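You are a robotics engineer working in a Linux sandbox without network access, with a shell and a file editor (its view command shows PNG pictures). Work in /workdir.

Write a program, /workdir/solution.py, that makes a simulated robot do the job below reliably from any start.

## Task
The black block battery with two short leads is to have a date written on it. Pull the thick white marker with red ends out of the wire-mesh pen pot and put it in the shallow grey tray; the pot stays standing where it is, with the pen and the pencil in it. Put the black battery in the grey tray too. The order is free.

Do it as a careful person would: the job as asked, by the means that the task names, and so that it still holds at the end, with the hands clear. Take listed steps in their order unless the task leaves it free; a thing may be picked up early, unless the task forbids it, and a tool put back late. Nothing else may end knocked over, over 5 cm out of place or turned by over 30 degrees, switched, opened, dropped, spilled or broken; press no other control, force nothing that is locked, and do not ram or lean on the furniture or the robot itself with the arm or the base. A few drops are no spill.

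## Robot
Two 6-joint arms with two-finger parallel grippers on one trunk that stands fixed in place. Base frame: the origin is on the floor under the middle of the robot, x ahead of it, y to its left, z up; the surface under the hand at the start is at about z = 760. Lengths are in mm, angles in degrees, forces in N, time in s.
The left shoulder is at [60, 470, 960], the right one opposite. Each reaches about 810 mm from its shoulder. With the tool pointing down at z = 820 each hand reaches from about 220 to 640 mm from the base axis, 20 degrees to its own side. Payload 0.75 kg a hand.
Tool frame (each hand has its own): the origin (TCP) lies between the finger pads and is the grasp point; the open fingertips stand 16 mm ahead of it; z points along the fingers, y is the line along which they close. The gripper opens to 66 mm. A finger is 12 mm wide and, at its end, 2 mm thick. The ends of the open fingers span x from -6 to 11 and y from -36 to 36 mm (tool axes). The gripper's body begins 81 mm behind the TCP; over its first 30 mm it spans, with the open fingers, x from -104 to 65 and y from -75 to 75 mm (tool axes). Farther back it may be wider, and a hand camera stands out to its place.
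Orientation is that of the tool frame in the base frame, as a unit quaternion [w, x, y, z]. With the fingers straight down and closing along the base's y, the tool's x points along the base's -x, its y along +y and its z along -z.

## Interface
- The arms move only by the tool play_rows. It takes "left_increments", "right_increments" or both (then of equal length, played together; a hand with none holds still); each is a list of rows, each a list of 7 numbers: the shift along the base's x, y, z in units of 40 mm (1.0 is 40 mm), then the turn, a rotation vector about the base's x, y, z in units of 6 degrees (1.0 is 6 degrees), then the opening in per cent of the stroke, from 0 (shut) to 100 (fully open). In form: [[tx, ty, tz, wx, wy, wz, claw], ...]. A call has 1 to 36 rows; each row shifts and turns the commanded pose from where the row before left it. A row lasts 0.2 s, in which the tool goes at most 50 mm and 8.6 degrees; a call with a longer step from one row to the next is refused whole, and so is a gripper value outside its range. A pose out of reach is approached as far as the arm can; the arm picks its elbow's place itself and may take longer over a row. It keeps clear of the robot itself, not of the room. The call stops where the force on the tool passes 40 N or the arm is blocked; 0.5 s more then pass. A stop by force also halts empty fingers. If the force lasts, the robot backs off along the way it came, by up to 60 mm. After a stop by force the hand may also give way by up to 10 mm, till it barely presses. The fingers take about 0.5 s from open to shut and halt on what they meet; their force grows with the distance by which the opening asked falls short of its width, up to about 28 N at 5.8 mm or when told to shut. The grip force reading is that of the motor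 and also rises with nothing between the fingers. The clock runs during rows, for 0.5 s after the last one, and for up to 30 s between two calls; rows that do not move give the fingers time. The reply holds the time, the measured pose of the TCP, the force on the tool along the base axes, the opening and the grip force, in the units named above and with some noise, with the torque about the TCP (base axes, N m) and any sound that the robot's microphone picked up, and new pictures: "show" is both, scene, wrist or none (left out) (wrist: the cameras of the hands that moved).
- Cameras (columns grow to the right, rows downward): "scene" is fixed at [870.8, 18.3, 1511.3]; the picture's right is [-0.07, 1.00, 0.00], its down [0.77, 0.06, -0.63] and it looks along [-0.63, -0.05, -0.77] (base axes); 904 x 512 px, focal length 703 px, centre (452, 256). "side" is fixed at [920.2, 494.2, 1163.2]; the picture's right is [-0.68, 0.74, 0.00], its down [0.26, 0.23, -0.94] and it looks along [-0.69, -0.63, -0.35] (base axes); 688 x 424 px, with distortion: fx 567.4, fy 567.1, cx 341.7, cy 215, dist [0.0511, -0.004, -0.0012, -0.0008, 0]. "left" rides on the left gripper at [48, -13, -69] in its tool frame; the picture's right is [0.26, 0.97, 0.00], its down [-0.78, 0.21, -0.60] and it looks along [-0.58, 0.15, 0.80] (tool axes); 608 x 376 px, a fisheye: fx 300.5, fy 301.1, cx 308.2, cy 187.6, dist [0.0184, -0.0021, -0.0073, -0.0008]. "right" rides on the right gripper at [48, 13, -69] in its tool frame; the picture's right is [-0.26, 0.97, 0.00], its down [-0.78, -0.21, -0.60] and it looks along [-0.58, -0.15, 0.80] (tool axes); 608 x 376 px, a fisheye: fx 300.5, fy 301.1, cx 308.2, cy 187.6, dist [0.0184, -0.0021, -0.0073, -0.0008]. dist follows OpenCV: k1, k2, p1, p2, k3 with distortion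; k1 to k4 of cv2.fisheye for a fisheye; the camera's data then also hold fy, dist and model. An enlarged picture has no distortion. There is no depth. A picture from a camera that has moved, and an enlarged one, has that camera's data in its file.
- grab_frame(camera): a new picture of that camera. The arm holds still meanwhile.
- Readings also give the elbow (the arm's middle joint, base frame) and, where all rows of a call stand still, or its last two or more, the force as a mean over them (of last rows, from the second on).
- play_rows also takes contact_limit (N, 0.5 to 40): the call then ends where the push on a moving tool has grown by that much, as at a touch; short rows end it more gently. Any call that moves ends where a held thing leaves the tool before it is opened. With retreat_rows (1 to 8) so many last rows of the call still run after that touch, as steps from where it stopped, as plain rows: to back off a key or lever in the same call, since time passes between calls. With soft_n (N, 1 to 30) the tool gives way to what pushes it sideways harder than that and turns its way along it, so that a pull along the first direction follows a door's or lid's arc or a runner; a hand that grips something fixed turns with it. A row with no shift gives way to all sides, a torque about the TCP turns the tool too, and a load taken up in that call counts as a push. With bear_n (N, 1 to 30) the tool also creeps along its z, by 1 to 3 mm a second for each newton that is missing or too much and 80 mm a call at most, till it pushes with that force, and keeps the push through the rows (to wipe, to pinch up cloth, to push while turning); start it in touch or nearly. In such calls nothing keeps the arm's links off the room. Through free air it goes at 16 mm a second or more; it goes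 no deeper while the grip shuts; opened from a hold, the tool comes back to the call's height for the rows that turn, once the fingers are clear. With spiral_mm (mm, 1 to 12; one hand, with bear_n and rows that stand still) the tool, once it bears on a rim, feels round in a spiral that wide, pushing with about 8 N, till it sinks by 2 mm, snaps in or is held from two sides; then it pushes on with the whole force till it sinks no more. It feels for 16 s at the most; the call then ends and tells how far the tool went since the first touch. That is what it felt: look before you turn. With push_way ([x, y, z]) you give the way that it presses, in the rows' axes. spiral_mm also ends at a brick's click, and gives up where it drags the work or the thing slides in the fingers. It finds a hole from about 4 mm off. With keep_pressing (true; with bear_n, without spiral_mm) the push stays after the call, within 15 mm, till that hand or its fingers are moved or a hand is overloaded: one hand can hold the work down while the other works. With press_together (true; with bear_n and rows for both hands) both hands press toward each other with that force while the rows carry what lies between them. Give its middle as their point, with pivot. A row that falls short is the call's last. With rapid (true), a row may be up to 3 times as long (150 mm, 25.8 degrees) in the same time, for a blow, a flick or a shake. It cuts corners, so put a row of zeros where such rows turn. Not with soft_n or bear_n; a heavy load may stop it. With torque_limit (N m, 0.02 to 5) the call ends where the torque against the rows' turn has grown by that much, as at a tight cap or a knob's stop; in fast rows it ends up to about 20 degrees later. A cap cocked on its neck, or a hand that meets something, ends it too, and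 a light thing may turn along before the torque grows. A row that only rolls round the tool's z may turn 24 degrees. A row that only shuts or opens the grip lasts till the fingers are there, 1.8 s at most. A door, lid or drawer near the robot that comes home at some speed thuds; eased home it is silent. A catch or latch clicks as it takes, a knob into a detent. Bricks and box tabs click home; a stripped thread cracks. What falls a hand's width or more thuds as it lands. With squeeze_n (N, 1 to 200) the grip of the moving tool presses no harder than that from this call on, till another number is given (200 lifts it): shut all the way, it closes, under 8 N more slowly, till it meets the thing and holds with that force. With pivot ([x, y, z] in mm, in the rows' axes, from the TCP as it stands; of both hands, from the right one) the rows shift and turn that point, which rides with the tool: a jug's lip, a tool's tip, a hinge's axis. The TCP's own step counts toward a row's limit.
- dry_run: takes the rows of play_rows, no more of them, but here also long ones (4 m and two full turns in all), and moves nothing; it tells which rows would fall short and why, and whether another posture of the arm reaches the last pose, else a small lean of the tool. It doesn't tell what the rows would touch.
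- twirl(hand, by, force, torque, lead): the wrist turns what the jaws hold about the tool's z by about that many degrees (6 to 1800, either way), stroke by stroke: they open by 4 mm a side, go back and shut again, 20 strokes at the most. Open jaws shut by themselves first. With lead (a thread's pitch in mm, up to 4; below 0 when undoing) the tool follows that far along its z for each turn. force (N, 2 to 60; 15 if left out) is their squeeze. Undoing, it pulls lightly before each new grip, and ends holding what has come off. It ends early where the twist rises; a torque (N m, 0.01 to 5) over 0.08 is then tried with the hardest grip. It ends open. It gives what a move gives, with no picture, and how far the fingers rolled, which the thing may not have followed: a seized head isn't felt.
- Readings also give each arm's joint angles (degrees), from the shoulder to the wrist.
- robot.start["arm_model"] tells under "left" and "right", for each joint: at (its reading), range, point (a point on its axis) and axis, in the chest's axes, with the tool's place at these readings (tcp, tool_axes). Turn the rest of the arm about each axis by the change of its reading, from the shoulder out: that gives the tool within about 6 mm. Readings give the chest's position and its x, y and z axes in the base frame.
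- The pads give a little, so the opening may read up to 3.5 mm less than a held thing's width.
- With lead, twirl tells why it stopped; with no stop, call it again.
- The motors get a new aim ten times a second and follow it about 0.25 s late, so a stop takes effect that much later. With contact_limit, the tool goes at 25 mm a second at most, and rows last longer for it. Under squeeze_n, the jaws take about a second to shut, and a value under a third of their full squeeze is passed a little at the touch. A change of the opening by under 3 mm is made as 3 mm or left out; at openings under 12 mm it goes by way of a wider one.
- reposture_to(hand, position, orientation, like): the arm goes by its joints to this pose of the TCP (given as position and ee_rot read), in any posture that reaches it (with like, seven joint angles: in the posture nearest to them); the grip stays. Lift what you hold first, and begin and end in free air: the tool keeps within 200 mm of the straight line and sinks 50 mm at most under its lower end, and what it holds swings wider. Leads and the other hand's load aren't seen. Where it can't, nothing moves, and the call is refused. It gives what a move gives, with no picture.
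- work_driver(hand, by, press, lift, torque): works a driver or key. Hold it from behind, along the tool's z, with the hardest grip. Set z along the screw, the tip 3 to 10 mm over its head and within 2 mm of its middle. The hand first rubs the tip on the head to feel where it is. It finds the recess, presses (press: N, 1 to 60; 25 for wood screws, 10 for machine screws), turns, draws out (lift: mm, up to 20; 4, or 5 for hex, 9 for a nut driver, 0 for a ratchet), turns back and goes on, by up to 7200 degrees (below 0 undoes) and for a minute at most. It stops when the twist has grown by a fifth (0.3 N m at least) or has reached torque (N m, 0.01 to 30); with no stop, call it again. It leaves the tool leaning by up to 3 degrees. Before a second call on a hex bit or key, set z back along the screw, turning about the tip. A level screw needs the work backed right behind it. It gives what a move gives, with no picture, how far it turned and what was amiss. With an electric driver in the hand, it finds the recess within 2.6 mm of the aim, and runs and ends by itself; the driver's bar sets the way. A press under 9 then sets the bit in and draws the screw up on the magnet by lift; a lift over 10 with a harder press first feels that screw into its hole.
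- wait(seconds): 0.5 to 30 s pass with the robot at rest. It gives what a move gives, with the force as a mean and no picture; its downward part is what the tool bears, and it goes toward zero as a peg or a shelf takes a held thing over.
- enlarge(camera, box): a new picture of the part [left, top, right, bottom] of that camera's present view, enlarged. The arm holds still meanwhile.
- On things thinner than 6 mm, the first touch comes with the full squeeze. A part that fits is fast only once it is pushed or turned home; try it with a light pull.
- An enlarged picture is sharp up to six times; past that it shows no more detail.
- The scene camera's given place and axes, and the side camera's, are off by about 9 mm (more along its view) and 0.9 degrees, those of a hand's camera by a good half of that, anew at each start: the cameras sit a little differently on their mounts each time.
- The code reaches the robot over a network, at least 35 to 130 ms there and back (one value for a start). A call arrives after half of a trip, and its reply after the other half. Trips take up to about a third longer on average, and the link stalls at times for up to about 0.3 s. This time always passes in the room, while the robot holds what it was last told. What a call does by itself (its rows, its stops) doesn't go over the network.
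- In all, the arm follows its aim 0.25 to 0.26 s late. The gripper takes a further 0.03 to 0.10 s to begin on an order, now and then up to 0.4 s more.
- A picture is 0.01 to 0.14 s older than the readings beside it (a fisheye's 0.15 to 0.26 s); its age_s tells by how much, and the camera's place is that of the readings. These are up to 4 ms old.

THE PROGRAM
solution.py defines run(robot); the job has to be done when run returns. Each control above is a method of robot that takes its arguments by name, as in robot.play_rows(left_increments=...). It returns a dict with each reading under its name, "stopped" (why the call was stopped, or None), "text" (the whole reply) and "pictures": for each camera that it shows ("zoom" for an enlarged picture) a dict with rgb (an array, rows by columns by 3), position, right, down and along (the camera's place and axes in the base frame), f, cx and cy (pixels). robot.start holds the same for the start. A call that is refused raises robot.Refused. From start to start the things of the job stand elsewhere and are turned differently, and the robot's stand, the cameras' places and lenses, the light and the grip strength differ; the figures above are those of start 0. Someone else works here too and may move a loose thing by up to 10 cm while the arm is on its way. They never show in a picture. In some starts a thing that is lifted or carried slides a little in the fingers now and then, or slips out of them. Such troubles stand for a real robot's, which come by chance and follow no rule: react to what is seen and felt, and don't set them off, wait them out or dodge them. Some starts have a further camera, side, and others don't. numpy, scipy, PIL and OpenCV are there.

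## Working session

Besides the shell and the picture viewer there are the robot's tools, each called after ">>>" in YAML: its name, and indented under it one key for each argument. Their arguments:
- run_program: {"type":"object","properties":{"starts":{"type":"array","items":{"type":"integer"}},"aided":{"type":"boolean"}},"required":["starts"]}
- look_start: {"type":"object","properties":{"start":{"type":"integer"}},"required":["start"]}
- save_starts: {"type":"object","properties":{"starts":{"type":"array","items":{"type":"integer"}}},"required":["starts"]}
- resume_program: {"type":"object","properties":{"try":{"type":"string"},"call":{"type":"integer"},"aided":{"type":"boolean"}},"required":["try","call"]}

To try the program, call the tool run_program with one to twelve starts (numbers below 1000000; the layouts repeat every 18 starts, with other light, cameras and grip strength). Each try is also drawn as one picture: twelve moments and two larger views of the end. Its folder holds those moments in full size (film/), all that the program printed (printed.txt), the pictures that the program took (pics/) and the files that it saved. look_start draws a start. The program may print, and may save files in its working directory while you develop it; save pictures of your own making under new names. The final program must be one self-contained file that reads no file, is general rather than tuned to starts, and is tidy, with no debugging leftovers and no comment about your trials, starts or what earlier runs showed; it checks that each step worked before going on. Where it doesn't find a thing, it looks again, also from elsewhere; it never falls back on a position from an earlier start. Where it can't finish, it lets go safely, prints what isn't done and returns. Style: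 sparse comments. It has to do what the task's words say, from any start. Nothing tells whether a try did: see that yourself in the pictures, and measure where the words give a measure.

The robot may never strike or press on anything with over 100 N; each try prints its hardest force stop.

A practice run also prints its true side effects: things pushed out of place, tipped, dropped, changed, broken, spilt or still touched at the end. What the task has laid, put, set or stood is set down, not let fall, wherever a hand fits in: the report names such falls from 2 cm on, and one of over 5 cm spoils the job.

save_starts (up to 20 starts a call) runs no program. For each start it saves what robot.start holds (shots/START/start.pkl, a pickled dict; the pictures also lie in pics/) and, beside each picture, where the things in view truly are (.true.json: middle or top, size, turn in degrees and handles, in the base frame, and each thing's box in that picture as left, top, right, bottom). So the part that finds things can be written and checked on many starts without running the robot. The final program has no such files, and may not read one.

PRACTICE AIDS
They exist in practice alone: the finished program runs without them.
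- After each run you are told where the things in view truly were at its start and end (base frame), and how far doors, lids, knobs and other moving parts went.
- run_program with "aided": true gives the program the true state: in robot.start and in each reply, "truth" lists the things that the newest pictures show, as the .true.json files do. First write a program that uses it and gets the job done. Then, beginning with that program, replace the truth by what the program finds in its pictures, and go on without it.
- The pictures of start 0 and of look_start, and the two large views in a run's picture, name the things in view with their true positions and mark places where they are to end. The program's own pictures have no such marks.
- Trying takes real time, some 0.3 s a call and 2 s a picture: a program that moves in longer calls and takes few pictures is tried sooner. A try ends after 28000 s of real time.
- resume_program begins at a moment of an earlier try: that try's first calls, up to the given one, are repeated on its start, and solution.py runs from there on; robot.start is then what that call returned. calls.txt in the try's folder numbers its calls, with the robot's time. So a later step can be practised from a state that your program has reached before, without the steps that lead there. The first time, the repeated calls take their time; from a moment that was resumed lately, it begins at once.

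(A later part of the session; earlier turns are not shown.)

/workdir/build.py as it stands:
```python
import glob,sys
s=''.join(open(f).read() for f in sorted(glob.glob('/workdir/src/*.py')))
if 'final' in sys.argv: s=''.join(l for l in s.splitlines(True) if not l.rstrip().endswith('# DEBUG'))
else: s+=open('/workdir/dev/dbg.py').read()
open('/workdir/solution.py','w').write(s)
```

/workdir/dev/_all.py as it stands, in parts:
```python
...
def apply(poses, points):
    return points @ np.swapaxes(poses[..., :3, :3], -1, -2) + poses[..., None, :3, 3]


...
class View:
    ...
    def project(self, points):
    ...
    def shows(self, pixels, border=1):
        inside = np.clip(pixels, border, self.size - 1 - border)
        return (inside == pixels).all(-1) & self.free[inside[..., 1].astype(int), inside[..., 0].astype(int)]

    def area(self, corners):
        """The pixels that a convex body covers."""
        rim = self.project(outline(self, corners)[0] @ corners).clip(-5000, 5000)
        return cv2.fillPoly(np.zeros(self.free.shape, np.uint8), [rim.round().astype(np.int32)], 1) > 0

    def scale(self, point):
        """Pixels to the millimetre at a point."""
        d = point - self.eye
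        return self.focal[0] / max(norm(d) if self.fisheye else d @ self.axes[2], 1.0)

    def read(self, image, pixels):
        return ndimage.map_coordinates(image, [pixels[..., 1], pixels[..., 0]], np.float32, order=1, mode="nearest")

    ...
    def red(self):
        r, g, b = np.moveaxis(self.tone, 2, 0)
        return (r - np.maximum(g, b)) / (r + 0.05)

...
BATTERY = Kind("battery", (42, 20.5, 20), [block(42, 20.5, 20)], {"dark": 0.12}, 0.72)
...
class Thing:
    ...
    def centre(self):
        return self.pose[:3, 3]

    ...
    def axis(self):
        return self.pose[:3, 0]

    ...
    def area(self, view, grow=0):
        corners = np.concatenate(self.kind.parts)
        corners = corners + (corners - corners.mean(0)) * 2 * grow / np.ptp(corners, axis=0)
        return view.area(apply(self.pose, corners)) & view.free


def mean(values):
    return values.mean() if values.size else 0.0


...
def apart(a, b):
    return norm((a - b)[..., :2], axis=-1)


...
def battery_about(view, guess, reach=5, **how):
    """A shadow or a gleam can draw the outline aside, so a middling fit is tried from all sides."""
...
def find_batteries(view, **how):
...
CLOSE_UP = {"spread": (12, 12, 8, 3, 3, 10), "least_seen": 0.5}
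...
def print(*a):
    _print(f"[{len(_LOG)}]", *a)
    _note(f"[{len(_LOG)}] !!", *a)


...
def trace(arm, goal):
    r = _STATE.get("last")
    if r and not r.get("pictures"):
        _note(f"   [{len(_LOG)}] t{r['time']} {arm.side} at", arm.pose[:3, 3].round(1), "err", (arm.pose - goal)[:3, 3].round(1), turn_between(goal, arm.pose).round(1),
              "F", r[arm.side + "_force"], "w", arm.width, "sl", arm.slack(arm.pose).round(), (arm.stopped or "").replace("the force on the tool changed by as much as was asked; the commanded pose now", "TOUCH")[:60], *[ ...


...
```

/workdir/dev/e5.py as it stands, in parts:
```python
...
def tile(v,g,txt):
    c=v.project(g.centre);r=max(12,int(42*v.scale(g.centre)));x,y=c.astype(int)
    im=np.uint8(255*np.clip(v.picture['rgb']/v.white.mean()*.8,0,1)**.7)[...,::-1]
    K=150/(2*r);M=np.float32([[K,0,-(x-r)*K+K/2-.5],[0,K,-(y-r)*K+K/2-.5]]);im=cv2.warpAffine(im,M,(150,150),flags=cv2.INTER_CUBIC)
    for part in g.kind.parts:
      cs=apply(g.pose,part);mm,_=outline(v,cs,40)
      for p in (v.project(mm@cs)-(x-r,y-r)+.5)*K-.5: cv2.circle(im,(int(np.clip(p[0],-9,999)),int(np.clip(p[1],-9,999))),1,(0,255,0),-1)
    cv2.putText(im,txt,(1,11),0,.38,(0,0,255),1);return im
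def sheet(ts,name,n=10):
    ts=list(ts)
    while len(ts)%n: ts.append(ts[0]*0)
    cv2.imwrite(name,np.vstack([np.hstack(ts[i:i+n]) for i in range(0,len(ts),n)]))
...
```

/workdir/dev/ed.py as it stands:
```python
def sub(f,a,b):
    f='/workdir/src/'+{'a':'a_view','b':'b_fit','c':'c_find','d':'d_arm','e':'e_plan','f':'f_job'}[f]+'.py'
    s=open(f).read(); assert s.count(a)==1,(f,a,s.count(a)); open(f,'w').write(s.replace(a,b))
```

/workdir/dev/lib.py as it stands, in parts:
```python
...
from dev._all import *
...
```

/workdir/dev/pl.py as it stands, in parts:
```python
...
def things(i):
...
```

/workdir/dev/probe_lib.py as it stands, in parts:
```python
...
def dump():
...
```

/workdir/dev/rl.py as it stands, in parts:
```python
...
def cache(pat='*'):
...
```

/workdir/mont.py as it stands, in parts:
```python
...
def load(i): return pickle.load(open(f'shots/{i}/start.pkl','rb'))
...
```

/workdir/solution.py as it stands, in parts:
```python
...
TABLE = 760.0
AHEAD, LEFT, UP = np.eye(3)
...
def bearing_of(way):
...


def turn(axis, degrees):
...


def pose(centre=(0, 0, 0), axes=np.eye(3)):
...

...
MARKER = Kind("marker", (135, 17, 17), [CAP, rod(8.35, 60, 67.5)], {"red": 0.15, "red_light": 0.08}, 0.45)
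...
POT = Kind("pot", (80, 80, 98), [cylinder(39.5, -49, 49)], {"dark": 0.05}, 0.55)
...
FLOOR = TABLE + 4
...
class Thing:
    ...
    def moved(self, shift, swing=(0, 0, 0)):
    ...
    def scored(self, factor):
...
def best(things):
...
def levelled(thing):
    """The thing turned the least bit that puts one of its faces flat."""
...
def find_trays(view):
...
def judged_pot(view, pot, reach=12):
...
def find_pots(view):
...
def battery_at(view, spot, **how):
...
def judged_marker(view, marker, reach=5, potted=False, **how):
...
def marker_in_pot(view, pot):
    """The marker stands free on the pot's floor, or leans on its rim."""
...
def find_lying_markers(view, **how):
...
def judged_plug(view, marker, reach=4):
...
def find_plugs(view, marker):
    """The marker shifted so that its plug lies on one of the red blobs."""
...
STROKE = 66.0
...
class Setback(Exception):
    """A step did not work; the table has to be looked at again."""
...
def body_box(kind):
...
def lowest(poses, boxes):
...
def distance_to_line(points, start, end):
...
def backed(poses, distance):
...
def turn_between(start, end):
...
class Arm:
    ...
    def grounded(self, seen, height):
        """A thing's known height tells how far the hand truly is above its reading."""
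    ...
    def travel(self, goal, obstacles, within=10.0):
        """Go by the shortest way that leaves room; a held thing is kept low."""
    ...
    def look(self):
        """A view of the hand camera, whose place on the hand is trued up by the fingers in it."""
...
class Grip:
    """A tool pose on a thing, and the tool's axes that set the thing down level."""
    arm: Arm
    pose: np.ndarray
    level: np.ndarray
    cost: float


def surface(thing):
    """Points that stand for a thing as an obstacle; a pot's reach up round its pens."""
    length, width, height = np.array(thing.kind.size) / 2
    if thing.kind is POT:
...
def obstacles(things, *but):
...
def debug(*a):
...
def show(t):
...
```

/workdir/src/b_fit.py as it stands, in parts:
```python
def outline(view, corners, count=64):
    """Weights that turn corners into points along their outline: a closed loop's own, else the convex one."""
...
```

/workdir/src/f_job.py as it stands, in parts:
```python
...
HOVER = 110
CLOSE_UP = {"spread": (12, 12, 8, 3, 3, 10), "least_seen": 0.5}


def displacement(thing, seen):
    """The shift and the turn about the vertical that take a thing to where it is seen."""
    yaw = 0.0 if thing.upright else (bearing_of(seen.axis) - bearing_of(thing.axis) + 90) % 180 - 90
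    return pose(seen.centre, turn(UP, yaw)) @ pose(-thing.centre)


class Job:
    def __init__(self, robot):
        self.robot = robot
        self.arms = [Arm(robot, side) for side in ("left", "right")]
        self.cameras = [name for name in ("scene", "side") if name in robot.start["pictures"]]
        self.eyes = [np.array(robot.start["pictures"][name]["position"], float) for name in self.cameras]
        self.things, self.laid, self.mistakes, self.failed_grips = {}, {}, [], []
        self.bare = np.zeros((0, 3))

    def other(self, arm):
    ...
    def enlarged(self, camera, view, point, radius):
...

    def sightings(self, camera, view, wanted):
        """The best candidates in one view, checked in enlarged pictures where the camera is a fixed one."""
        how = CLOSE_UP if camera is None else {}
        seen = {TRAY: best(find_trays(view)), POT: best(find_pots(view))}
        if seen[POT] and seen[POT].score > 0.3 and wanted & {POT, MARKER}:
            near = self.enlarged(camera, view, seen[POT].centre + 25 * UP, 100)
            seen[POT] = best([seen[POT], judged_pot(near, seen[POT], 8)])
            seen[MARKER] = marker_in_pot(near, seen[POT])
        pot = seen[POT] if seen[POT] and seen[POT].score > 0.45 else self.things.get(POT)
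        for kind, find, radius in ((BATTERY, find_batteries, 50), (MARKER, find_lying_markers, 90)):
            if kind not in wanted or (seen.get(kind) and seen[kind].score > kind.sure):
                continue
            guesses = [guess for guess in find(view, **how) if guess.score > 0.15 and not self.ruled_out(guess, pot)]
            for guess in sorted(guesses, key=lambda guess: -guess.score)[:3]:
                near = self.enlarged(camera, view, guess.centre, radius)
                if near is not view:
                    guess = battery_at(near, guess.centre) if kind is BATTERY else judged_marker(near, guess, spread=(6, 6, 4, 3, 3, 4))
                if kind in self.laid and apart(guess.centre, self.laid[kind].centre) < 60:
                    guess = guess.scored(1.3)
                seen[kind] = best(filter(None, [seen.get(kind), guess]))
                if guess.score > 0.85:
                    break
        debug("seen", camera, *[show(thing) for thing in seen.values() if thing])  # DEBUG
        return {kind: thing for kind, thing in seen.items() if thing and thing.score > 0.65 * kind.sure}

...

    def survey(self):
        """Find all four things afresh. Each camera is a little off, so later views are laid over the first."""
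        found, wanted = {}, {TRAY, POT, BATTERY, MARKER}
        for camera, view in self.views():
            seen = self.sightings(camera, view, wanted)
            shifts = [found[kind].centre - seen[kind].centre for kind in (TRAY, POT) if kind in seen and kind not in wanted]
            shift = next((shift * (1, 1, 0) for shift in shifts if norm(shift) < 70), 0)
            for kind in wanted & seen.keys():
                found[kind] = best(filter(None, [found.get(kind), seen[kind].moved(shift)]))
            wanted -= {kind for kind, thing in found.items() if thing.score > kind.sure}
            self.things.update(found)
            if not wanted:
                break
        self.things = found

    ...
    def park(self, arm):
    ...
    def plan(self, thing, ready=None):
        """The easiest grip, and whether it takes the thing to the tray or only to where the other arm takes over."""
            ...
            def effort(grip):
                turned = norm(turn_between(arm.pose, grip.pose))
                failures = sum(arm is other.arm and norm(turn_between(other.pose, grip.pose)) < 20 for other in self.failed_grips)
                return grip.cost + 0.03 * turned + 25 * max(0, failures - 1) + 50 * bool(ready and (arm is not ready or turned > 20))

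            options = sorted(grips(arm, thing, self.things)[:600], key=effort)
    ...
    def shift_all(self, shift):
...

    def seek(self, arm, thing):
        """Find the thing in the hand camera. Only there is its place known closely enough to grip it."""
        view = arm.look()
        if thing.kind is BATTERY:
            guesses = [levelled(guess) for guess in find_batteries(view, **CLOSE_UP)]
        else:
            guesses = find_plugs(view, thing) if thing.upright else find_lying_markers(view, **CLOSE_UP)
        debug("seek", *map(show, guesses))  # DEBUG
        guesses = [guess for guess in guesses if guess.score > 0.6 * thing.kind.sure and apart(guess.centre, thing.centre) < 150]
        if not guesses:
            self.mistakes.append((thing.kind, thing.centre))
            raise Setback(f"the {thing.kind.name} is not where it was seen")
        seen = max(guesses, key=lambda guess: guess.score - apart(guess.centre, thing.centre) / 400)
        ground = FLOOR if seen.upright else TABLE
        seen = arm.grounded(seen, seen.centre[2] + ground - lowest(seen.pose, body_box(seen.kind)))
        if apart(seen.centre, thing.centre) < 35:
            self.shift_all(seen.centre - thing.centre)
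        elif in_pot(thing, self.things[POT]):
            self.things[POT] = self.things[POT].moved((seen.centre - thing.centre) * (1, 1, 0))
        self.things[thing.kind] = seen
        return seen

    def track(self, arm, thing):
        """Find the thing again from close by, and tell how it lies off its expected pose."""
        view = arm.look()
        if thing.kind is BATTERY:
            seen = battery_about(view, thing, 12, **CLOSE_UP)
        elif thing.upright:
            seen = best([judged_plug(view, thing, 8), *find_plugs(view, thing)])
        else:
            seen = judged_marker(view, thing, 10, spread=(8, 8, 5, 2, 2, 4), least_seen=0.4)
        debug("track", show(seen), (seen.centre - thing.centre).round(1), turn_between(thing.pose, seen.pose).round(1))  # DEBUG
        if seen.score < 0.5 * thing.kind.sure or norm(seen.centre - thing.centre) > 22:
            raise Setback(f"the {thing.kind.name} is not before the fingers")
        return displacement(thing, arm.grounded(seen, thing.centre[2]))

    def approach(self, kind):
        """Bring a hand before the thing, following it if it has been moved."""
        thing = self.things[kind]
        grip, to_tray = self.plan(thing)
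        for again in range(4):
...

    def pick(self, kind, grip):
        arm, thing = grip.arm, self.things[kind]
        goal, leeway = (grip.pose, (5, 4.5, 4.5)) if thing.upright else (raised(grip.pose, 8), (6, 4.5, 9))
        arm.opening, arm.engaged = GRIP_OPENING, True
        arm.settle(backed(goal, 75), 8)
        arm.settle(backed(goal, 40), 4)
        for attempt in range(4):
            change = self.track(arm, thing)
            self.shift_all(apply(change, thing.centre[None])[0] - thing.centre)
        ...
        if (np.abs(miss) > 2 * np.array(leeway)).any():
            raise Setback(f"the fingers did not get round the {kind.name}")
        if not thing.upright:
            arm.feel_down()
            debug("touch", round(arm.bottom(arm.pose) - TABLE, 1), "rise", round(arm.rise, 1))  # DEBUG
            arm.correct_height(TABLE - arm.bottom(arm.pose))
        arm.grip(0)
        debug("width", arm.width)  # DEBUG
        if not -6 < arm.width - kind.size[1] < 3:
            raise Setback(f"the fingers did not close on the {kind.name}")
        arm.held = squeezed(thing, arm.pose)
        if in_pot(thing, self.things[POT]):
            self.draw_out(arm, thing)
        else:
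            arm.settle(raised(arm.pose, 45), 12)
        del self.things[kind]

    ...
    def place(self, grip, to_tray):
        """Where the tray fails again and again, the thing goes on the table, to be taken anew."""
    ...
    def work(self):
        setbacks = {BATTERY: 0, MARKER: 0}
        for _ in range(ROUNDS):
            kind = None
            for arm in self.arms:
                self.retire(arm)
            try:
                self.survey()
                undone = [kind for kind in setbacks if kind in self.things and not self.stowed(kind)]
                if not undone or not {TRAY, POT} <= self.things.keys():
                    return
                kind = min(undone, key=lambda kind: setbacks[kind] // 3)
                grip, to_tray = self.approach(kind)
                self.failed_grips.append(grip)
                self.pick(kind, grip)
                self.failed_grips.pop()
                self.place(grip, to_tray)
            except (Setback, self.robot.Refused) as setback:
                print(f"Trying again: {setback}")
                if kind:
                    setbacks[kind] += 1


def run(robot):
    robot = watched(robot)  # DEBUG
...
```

View /workdir/v/t.png

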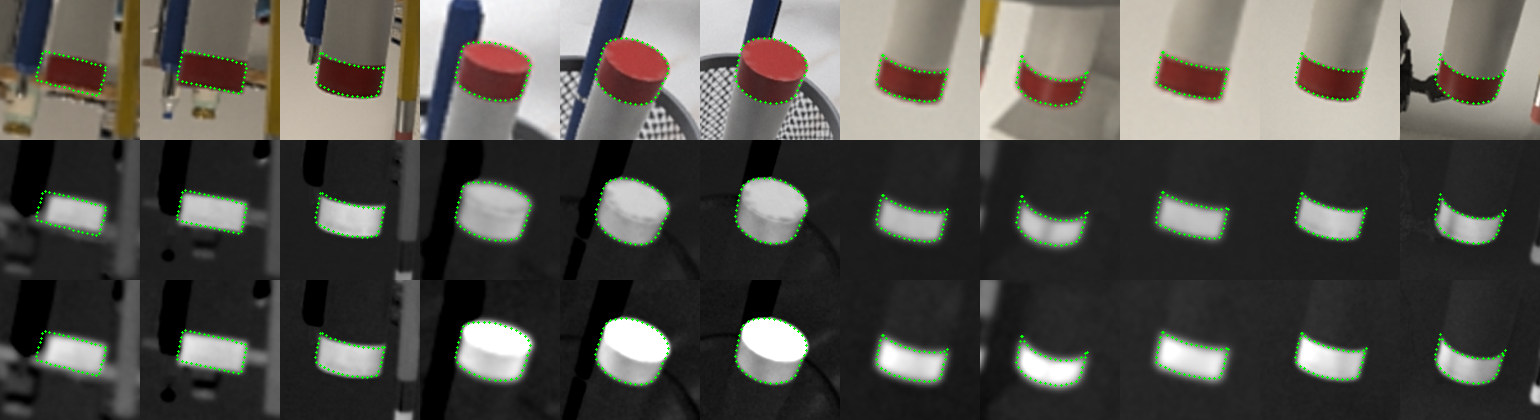

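```bash
cd /workdir/dev && cat > e7.py <<'EOF'
from e5 import *
part=int(sys.argv[1]);out=[]
for i,(e,v) in enumerate(cache()):
    if i%2!=part or e['width']<30: continue
    c=np.array(e['T']['torch battery']['centre'],float)
    tag=e['d'][1:3]+'_'+e['d'].split('start')[1]+':'+str(e['k'])
    for g in find_batteries(v,**CLOSE_UP):
        if g.score<.2: continue
        cs=apply(g.pose,BATTERY.parts[0]);m,_=outline(v,cs)
        seen=v.shows(v.project(m@cs),3).mean()
        lead=(v.red[g.area(v,14)]>.25).sum()/v.scale(g.centre)**2
        out.append(dict(tag=tag,what=e['what'],s=g.score,d=apart(g.centre,c),scale=v.scale(g.centre),seen=seen,lead=lead,z=g.centre[2],el=g.axis[2],
           far=min(apart(g.centre,np.array(e['T'][n]['centre'],float)) for n in('pen pot','parts tray')),tile=tile(v,g,f'{tag} {g.score:.2f}')))
pickle.dump(out,open(f'dev/e7_{part}.pkl','wb'))
EOF
(OMP_NUM_THREADS=1 python e7.py 0 & OMP_NUM_THREADS=1 python e7.py 1; wait) 2>&1 | tail; cd /workdir; grep -h "TRUE torch" runs/01[456]_*/trace.txt | head -0; for d in runs/01[3456]_*; do python - "$d" <<'EOF'
import sys,re
L=open(sys.argv[1]+'/trace.txt').read().splitlines()
prev=None
for i,l in enumerate(L):
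    if 'width' in l: break
    if 'TRUE torch' in l:
        if prev: print(sys.argv[1],prev[24:],'->',l[24:],'|',[x[:22] for x in L[max(0,i-4):i+3] if x.startswith('[')])
        prev=l
EOF
done
```

```text
runs/013_start8  [ 383. -154.  770.] yaw -136.0 tilt 0 ->  [ 390. -160.  774.] yaw -136.0 tilt 11 | ['[15] miss [ 6.7  4.8 4', '[17] track battery(385', '[17] miss [1.5 2.6 0.1', '[18] width 21.1']
runs/014_start10  [ 445. -150.  770.] yaw -88.0 tilt 0 ->  [ 421. -170.  770.] yaw -82.0 tilt 0 | ['[9] seek battery(436,-', '[9] plan right cost 2 ']
runs/014_start10  [ 421. -170.  770.] yaw -82.0 tilt 0 ->  [ 376. -207.  770.] yaw -78.0 tilt 0 | ['[9] plan right cost 2 ', '[13] track battery(438']
runs/014_start10  [ 376. -207.  770.] yaw -78.0 tilt 0 ->  [ 371. -207.  770.] yaw -77.0 tilt 1 | ['[28] miss [ 5.7  1.  4', '[30] track battery(366', '[30] miss [ 0.1  6.3 -', '[31] width 21.3']
runs/014_start12  [ 477. -130.  770.] yaw -4.0 tilt 0 ->  [ 477. -134.  770.] yaw -5.0 tilt 0 | ['[9] miss [ 0.4  2.3 40', '[11] track battery(471', '[11] miss [ 3.5  4.  -', '[12] width 20.9']
runs/014_start13  [ 472. -151.  770.] yaw -115.0 tilt 0 ->  [ 440. -195.  770.] yaw -112.0 tilt 0 | ['[11] mount right [-1.4', '[11] seek battery(464,', '[11] plan right cost 2']
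runs/014_start15  [ 329. -168.  770.] yaw 105.0 tilt 0 ->  [ 327. -169.  770.] yaw 105.0 tilt 0 | ['[11] miss [-1.3 -0.3 3', '[13] track battery(344', '[13] miss [-1.   1.6  ', '[14] width 21.0']
runs/014_start16  [ 411. -168.  770.] yaw -174.0 tilt 0 ->  [ 368. -225.  770.] yaw 144.0 tilt 0 | ['[7] mount left [-4.5  ', '[7] seek battery(413,-', '[7] plan left cost 64 ']
runs/014_start16  [ 368. -225.  770.] yaw 144.0 tilt 0 ->  [ 358. -238.  770.] yaw 144.0 tilt 0 | ['[7] plan left cost 64 ', '[10] mount left [-4.4 ', '[10] track battery(412']
runs/014_start17  [ 387. -124.  770.] yaw -73.0 tilt 0 ->  [ 397. -127.  770.] yaw -78.0 tilt 0 | ['[11] miss [-0.3  1.9 4', '[13] track battery(373', '[13] miss [-1.2  0.6  ', '[14] width 0.0']
runs/015_start12  [ 477. -130.  770.] yaw -4.0 tilt 0 ->  [ 474. -136.  770.] yaw -3.0 tilt 0 | ['[12] track battery(472', '[12] miss [ 3.   2.5 -', '[13] touch 2.5 rise 4.', '[14] width 21.2']
runs/015_start14  [ 390. -196.  770.] yaw -157.0 tilt 0 ->  [ 388. -193.  773.] yaw -159.0 tilt 8 | ['[19] touch -21.4 rise ', '[20] width 21.1']
runs/015_start36  [ 502. -193.  770.] yaw -14.0 tilt 0 ->  [ 501. -199.  770.] yaw -14.0 tilt 1 | ['[17] miss [-0.3  3.1  ', '[19] touch -0.2 rise -', '[20] width 20.9']
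runs/015_start76  [ 452. -188.  770.] yaw -140.0 tilt 0 ->  [ 465. -185.  770.] yaw -115.0 tilt 0 | ['[16] miss [ 1.5 -0.7 -', '[18] touch -1.0 rise 1', '[19] width 21.2']
runs/015_start95  [ 446. -185.  770.] yaw -150.0 tilt 0 ->  [ 452. -186.  770.] yaw -126.0 tilt 7 | ['[16] track battery(453', '[16] miss [-3.2 -1.6  ', '[17] touch 7.0 rise 8.', '[18] width 21.3']
runs/016_start16  [ 411. -168.  770.] yaw -174.0 tilt 0 ->  [ 411. -171.  771.] yaw -173.0 tilt 2 | ['[15] track battery(417', '[15] miss [-1.   3.2 -', '[16] touch 2.5 rise -0', '[17] width 21.0']
runs/016_start200  [ 385. -205.  770.] yaw 159.0 tilt 0 ->  [ 386. -203.  770.] yaw 160.0 tilt 1 | ['[12] miss [ 0.1 -0.2 -', '[14] touch 0.0 rise -0', '[15] width 21.0']
runs/016_start201  [ 482. -218.  770.] yaw 14.0 tilt 0 ->  [ 482. -221.  770.] yaw 14.0 tilt 1 | ['[14] track battery(484', '[14] miss [-2.1 -1.  -', '[15] touch 5.8 rise 6.', '[16] width 21.2']
runs/016_start202  [ 452. -188.  770.] yaw -140.0 tilt 0 ->  [ 462. -181.  770.] yaw -115.0 tilt 0 | ['[14] track battery(453', '[14] miss [-0.1  1.  -', '[15] touch -1.1 rise 1', '[16] width 21.1']
runs/016_start203  [ 446. -185.  770.] yaw -150.0 tilt 0 ->  [ 450. -186.  770.] yaw -127.0 tilt 12 | ['[16] miss [-1.7 -1.  -', '[18] touch 0.0 rise 1.', '[19] width 21.1']
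runs/016_start204  [ 435. -149.  770.] yaw -128.0 tilt 0 ->  [ 380. -138.  770.] yaw -131.0 tilt 0 | ['[8] mount right [  3.6', '[8] seek battery(436,-', '[8] plan right cost 11', '[11] track battery(437']
runs/016_start204  [ 380. -138.  770.] yaw -131.0 tilt 0 ->  [ 377. -134.  770.] yaw -130.0 tilt 0 | ['[26] miss [-2.5 -4.   ', '[28] touch 0.6 rise -0', '[29] width 21.1']
runs/016_start205  [ 481. -175.  770.] yaw 175.0 tilt 0 ->  [ 481. -172.  770.] yaw 175.0 tilt 0 | ['[16] miss [ 1.2 -0.9  ', '[18] touch -3.4 rise -', '[19] width 21.1']
runs/016_start207  [661. 472. 770.] yaw 98.0 tilt 0 ->  [666. 473. 770.] yaw 98.0 tilt 3 | ['[13] track battery(672', '[13] miss [ 5.  -2.1 -', '[14] touch -0.2 rise 1', '[15] width 23.8']
runs/016_start208  [ 445. -150.  770.] yaw -88.0 tilt 0 ->  [ 508. -142.  770.] yaw -77.0 tilt 0 | ['[10] mount right [11.6', '[10] seek battery(432,', '[10] plan right cost 2']
```

```bash
cd /workdir/dev && cat > e8.py <<'EOF'
from e5 import *
R=sum([pickle.load(open(f'dev/e7_{p}.pkl','rb')) for p in(0,1)],[])
T={}
for r in R:
    if r['d']<55 and r['what'] in('seek battery','track battery') and r['s']>T.get(r['tag'],{'s':0})['s']: T[r['tag']]=r
for w in('seek battery','track battery'):
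    a=np.array([[r[k] for k in('s','scale','seen','lead','far')] for r in T.values() if r['what']==w]);print(w,len(a));print(np.percentile(a,[0,5,10,25,50,100],axis=0).round(2))
J=sorted([r for r in R if r['d']>=55],key=lambda r:-r['s']*min(1,r['scale']/.9)*min(1,r['seen']/.8))
for r in J[:24]: print(r['tag'],r['what'],*[f"{k}={r[k]:.2f}" for k in('s','scale','seen','lead','z','el','far')])
sheet([r['tile'] for r in sorted(T.values(),key=lambda r:r['s'])[:10]]+[r['tile'] for r in J[:20]],'v/t.png')
EOF
python e8.py
```

```text
seek battery 87
[[  0.31   1.36   1.     0.    67.95]
 [  0.73   1.37   1.     1.14  78.72]
 [  0.75   1.38   1.     1.65  83.54]
 [  0.82   1.42   1.     8.76 102.31]
 [  0.87   1.47   1.    28.44 141.51]
 [  1.     1.64   1.   112.2  270.37]]
track battery 150
[[  0.55   1.78   0.52   0.    72.47]
 [  0.71   2.05   1.     0.82  80.  ]
 [  0.75   2.15   1.     1.9   87.32]
 [  0.81   2.28   1.     9.37 109.24]
 [  0.87   2.71   1.    31.78 137.  ]
 [  1.     3.75   1.    99.91 271.99]]
16_203:16 track battery s=0.66 scale=0.99 seen=1.00 lead=53.72 z=775.18 el=-0.02 far=186.52
14_13:27 track battery s=0.67 scale=0.82 seen=1.00 lead=2.95 z=776.40 el=0.00 far=167.72
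15_95:16 track battery s=0.58 scale=1.02 seen=1.00 lead=18.25 z=774.72 el=-0.02 far=189.15
16_205:140 seen None s=0.57 scale=0.93 seen=0.83 lead=0.00 z=762.24 el=0.00 far=107.77
11_1:74 track battery s=0.57 scale=1.61 seen=0.80 lead=0.00 z=768.65 el=-0.01 far=225.14
11_1:74 track battery s=0.57 scale=1.61 seen=0.80 lead=0.00 z=768.51 el=-0.01 far=225.33
14_10:13 track battery s=0.74 scale=1.66 seen=0.61 lead=0.00 z=771.85 el=-0.03 far=231.88
16_201:8 seek battery s=0.56 scale=0.88 seen=1.00 lead=110.20 z=768.65 el=0.00 far=269.18
11_1:77 track battery s=0.66 scale=1.70 seen=0.66 lead=0.00 z=770.78 el=-0.01 far=220.16
16_203:16 track battery s=0.52 scale=0.97 seen=1.00 lead=56.62 z=773.98 el=-0.02 far=192.23
16_208:91 track marker s=0.57 scale=0.84 seen=0.78 lead=48.11 z=767.92 el=0.00 far=226.03
11_3:94 track marker s=0.76 scale=0.61 seen=1.00 lead=0.00 z=769.97 el=0.01 far=384.98
11_2:33 seek battery s=0.72 scale=0.76 seen=0.67 lead=79.94 z=774.27 el=-0.01 far=200.47
14_11:11 track battery s=0.72 scale=0.63 seen=1.00 lead=0.00 z=769.02 el=0.03 far=319.92
16_200:12 track battery s=0.69 scale=0.66 seen=1.00 lead=0.00 z=771.93 el=-0.01 far=446.58
16_205:62 seen None s=0.78 scale=0.58 seen=0.81 lead=0.00 z=767.02 el=-0.01 far=237.88
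16_208:32 track battery s=0.72 scale=1.23 seen=0.55 lead=0.00 z=772.27 el=-0.01 far=244.06
16_16:35 seek battery s=0.51 scale=0.99 seen=0.77 lead=15.30 z=766.45 el=-0.02 far=110.01
11_6:18 seek battery s=0.77 scale=0.61 seen=0.75 lead=50.92 z=768.60 el=0.02 far=293.46
10_0:34 seek battery s=0.55 scale=0.80 seen=1.00 lead=0.00 z=768.49 el=0.02 far=185.82
14_13:52 track marker s=0.64 scale=0.68 seen=1.00 lead=90.14 z=761.71 el=0.02 far=372.98
16_201:54 track battery s=0.72 scale=1.49 seen=0.53 lead=0.00 z=771.43 el=-0.03 far=102.42
11_6:18 seek battery s=0.48 scale=0.94 seen=1.00 lead=38.39 z=767.78 el=0.01 far=264.22
14_17:54 track marker s=0.54 scale=0.80 seen=1.00 lead=36.39 z=770.44 el=-0.00 far=253.04
```

View /workdir/v/t.png

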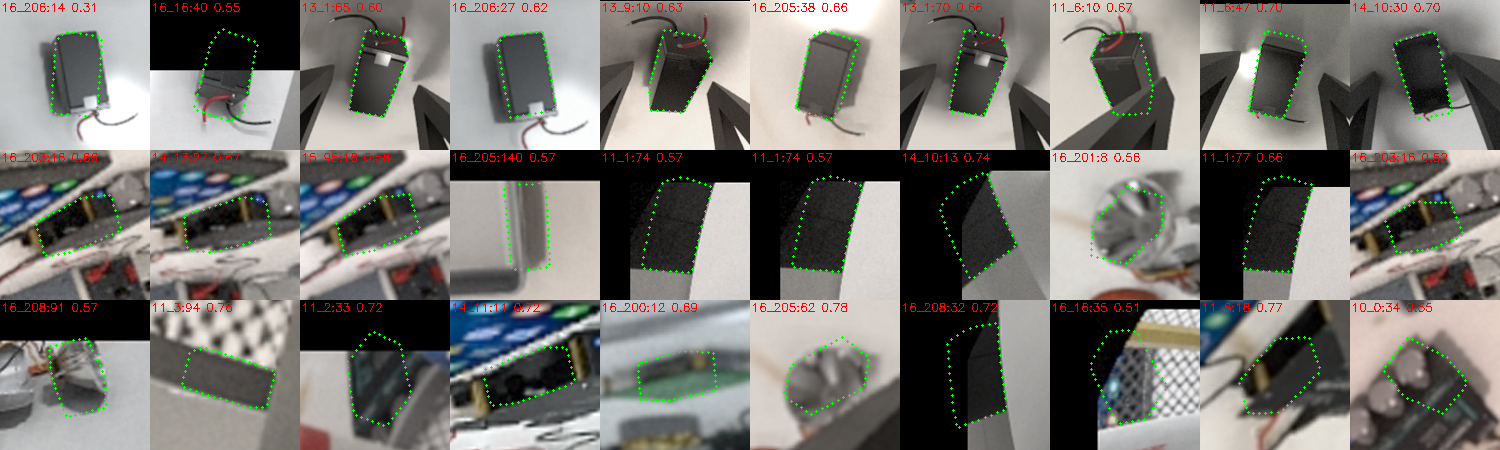

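```bash
cd /workdir/dev && cat > e_.py <<'EOF'
from ed import sub
sub('f','''CLOSE_UP = {"spread": (12, 12, 8, 3, 3, 10), "least_seen": 0.5}


def displacement(thing, seen):
    """The shift and the turn about the vertical that take a thing to where it is seen."""
    yaw = 0.0 if thing.upright else (bearing_of(seen.axis) - bearing_of(thing.axis) + 90) % 180 - 90
    return pose(seen.centre, turn(UP, yaw)) @ pose(-thing.centre)
''','''CLOSE_UP = {"spread": (12, 12, 8, 3, 3, 10), "least_seen": 0.7}


def yaw_between(thing, seen):
    return 0.0 if thing.upright else (bearing_of(seen.axis) - bearing_of(thing.axis) + 90) % 180 - 90


def displacement(thing, seen):
    """The shift and the turn about the vertical that take a thing to where it is seen."""
    return pose(seen.centre, turn(UP, yaw_between(thing, seen))) @ pose(-thing.centre)


def plausible(thing):
    return thing is not None and thing.score > 0.6 * thing.kind.sure


def at_pot(thing, pot):
    ends = apply(thing.pose, [-20 * AHEAD, 20 * AHEAD]) * (1, 1, 0)
    return pot is not None and distance_to_line(pot.centre * (1, 1, 0), *ends).min() < 40
''')
s=open('/workdir/src/f_job.py').read()
a=s.index('    def sightings(');b=s.index('    def survey(')
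s=s[:a]+'''    def doubts(self, thing):
        """How often a hand has failed to find the thing about here."""
        return sum(other.kind is thing.kind and apart(other.centre, thing.centre) < 40 for other in self.mistakes)

    def checked(self, camera, view, guess):
        """A candidate, judged anew in an enlarged picture, or else by how sharply the hand camera shows it."""
        near = self.enlarged(camera, view, guess.centre, guess.kind.size[0] / 2 + 26)
        if near is view:
            guess = guess.scored(min(1.0, view.scale(guess.centre)))
        elif guess.kind is BATTERY:
            guess = battery_at(near, guess.centre)
        else:
            guess = judged_marker(near, guess, spread=(6, 6, 4, 3, 3, 4))
        laid = self.laid.get(guess.kind)
        return guess.scored(1.3 if laid and apart(guess.centre, laid.centre) < 60 else 1)

    def sightings(self, camera, view, wanted):
        """The best candidate of each kind in one view."""
        pot = best(find_pots(view))
        seen = [best(find_trays(view)), pot]
        if plausible(pot) and wanted & {POT, MARKER}:
            near = self.enlarged(camera, view, pot.centre + 25 * UP, 100)
            pot = best([pot, judged_pot(near, pot, 8)])
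            seen += [pot, marker_in_pot(near, pot)]
        seen = list(filter(plausible, seen))
        pot = pot if pot and pot.score > 0.45 else self.things.get(POT)
        for kind, find in ((BATTERY, find_batteries), (MARKER, find_lying_markers)):
            if kind not in wanted or any(thing.kind is kind and thing.score > kind.sure for thing in seen):
                continue
            guesses = [guess for guess in find(view, **({} if camera else CLOSE_UP)) if not at_pot(guess, pot)]
            for guess in sorted(guesses, key=lambda guess: -guess.score)[:3]:
                if guess.score > 0.15 and plausible(guess := self.checked(camera, view, guess)):
                    seen.append(guess.scored(0.75 ** max(0, self.doubts(guess) - 1)))
                    if seen[-1].score > 0.85:
                        break
        debug("seen", camera, *map(show, seen))  # DEBUG
        return {thing.kind: thing for thing in sorted(seen, key=lambda thing: thing.score)}

'''+s[b:]
a=s.index('    def seek(');b=s.index('    def pick(')
s=s[:a]+'''    def seek(self, arm, thing):
        """Find the thing in the hand camera. Only there is its place known closely enough to grip it."""
        view = arm.look()
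        if thing.kind is BATTERY:
            guesses = [levelled(guess) for guess in find_batteries(view, **CLOSE_UP)]
        else:
            guesses = find_plugs(view, thing) if thing.upright else find_lying_markers(view, **CLOSE_UP)
        debug("seek", *map(show, guesses))  # DEBUG
        # The cameras disagree, but a big difference more likely means that the thing has been moved.
        reach, yaw = (75, 90) if self.doubts(thing) else (40, 25)
        seen = best(guess.scored(1 - apart(guess.centre, thing.centre) / 400) for guess in guesses
                    if apart(guess.centre, thing.centre) < reach and abs(yaw_between(thing, guess)) <= yaw)
        if not seen or seen.score < 0.28:
            self.mistakes.append(thing)
            raise Setback(f"the {thing.kind.name} is not where it was seen")
        ground = FLOOR if seen.upright else TABLE
        seen = arm.grounded(seen, seen.centre[2] + ground - lowest(seen.pose, body_box(seen.kind)))
        self.shift_all(seen.centre - thing.centre)
        self.things[thing.kind] = seen

    def track(self, arm, thing):
        """Find the thing again from close by, and tell how it lies off its expected pose."""
        view = arm.look()
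        if thing.kind is BATTERY:
            seen = battery_about(view, thing, 12, **CLOSE_UP)
        elif thing.upright:
            seen = best([judged_plug(view, thing, 8), *find_plugs(view, thing)])
        else:
            seen = judged_marker(view, thing, 10, spread=(8, 8, 5, 2, 2, 4), least_seen=0.4)
        debug("track", show(seen), (seen.centre - thing.centre).round(1), turn_between(thing.pose, seen.pose).round(1))  # DEBUG
        if not plausible(seen) or norm(seen.centre - thing.centre) > 22:
            raise Setback(f"the {thing.kind.name} is not before the fingers")
        return displacement(thing, arm.grounded(seen, thing.centre[2]))

    def approach(self, kind):
        """Bring a hand before the thing, and choose the grip by what it sees there."""
        grip, to_tray = self.plan(self.things[kind])
        for _ in range(4):
            self.attempt = aim = grip
            self.park(self.other(aim.arm))
            aim.arm.opening = STROKE
            aim.arm.travel(backed(aim.pose, HOVER) @ pose([15, 0, 0]), obstacles(self.things))
            self.seek(aim.arm, self.things[kind])
            grip, to_tray = self.plan(self.things[kind], aim)
            if grip.like(aim) and norm((grip.pose - aim.pose)[:3, 3]) < 45:
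                return grip, to_tray
        raise Setback(f"the {kind.name} does not keep its place")

'''+s[b:]
open('/workdir/src/f_job.py','w').write(s)
sub('f','''                turned = norm(turn_between(arm.pose, grip.pose))
                failures = sum(arm is other.arm and norm(turn_between(other.pose, grip.pose)) < 20 for other in self.failed_grips)
                return grip.cost + 0.03 * turned + 25 * max(0, failures - 1) + 50 * bool(ready and (arm is not ready or turned > 20))
''','''                failures, changed = sum(map(grip.like, self.failed_grips)), ready is not None and not grip.like(ready)
                return grip.cost + 0.03 * norm(turn_between(arm.pose, grip.pose)) + 25 * max(0, failures - 1) + 50 * changed
''')
sub('e','''    cost: float

''','''    cost: float

    def like(self, other):
        return self.arm is other.arm and norm(turn_between(self.pose, other.pose)) < 22

''')
sub('f','''        self.bare = np.zeros((0, 3))
''','''        self.bare, self.attempt = np.zeros((0, 3)), None
''')
sub('f','''                self.failed_grips.append(grip)
                self.pick(kind, grip)
                self.failed_grips.pop()
                self.place(grip, to_tray)
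''','''                self.pick(kind, grip)
                self.place(grip, to_tray)
''')
sub('f','''            kind = None
''','''            kind = self.attempt = None
''')
sub('f','''                    setbacks[kind] += 1
''','''                    setbacks[kind] += 1
                if self.attempt:
                    self.failed_grips.append(self.attempt)
''')
sub('f','''        if not -6 < arm.width - kind.size[1] < 3:''','''        if not 0.65 < arm.width / kind.size[1] < 1.3:''')
EOF
python e_.py && cat e1.py && cd .. && python build.py && python -c "import ast;ast.parse(open('solution.py').read())"
```

```text
from lib import *
import time
from multiprocessing import Pool
cv2.setNumThreads(1)
def tbat(T):
    t=T['torch battery'];return np.array(t['centre'])+turn(UP,t['yaw'])@[-8,-5,0]
def inpot(v):
    p=best(find_pots(v))
    return [marker_in_pot(v,p)] if p and p.score>.5 else []
NAMES=['tray','pot','bat','mark','lying']
def job(i):
    s=load(i);T=lay(i);out=[]
    for c in ['scene','side']:
        v=View(s['pictures'][c])
        for n,f,tc,ty in [('tray',find_trays,T['parts tray']['centre'],T['parts tray']['yaw']),('pot',find_pots,T['pen pot']['centre'],None),('bat',find_batteries,tbat(T),T['torch battery']['yaw']),('mark',inpot,T['marker pen']['centre'],None),('lying',find_lying_markers,np.zeros(3),None)]:
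            if len(sys.argv)>1 and n not in sys.argv[1:]: continue
            t0=time.time();r=f(v);dt=time.time()-t0
            lim=45 if c=='scene' else 70
            good=[x for x in r if np.linalg.norm((x.centre-tc)[:2])<lim];bad=[x for x in r if not any(x is g for g in good)]
            g=best(good);b=best(bad)
            ye=0 if g is None or ty is None else (np.degrees(np.arctan2(g.axis[1],g.axis[0]))-ty+90)%180-90
            if n=='mark' and g: ye=np.degrees(np.arccos(min(1,g.axis[2])))
            out.append((i,c,n,g.score if g else 0,b.score if b else 0,(g.centre-tc)[:2] if g else np.full(2,np.nan),ye,b.centre.round() if b else None,dt,g and g.pose,b and b.pose))
    return out
if __name__=='__main__':
    R=sum(Pool(2).map(job,STARTS),[]);pickle.dump(R,open('dev/e1.pkl','wb'))
    for n in NAMES:
        for c in ['scene','side']:
            r=[x for x in R if x[1]==c and x[2]==n]
            if not r: continue
            P=lambda a,q=[0,2,10,50,90,98,100]:np.nanpercentile(a,q).round(2)
            print(n,c,'good',P([x[3] for x in r]),'bad',P([x[4] for x in r],[50,90,98,100]),'err',P([np.linalg.norm(x[5]) for x in r],[50,90,100]),'yaw',P([abs(x[6]) for x in r],[50,90,100]),'t',P([x[8] for x in r],[50,100]))
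            print('   ',[(x[0],round(float(x[3]),2),round(float(x[4]),2),round(x[6])) for x in r if ((x[3]<x[4]+.15 or x[3]<.35 or abs(x[6])>8) if n!='lying' else x[4]>.5)][:25])
```

```bash
cd /workdir && OMP_NUM_THREADS=1 timeout 560 python dev/e1.py bat
```

```text
bat scene good [0.19 0.59 0.75 0.89 0.98 1.   1.  ] bad [0.33 0.5  0.69 0.76] err [12.71 24.61 41.74] yaw [ 0.66  2.04 25.37] t [1.44 5.18]
    [(7, 0.89, 0.76, -7), (8, 0.7, 0.21, 15), (87, 0.19, 0.36, -25)]
bat side good [0.   0.   0.79 0.9  1.   1.   1.  ] bad [0.54 0.74 0.87 0.9 ] err [12.27 27.14 51.32] yaw [ 1.23  9.39 34.78] t [1.41 4.36]
    [(9, 0.89, 0.56, 11), (18, 0.86, 0.77, 1), (20, 0.86, 0.57, -17), (26, 0.79, 0.84, 3), (32, 0.72, 0.76, 35), (34, 0.62, 0.34, 19), (40, 0.66, 0.7, 2), (41, 1.0, 0.88, 1), (44, 0.83, 0.73, 0), (53, 0.9, 0.81, -4), (54, 0.9, 0.83, 1), (56, 0.9, 0.83, 18), (57, 0.91, 0.66, 16), (63, 0.73, 0.55, 15), (70, 0.58, 0.28, 32), (73, 1.0, 0.9, 0), (76, 0.83, 0.81, 6), (78, 0.84, 0.81, 13), (81, 0.0, 0.9, 0), (84, 0.85, 0.52, -23), (91, 0.0, 0.69, 0), (106, 0.0, 0.33, 0), (117, 0.9, 0.63, 9), (153, 0.86, 0.54, 25), (189, 0.87, 0.58, 26)]
```

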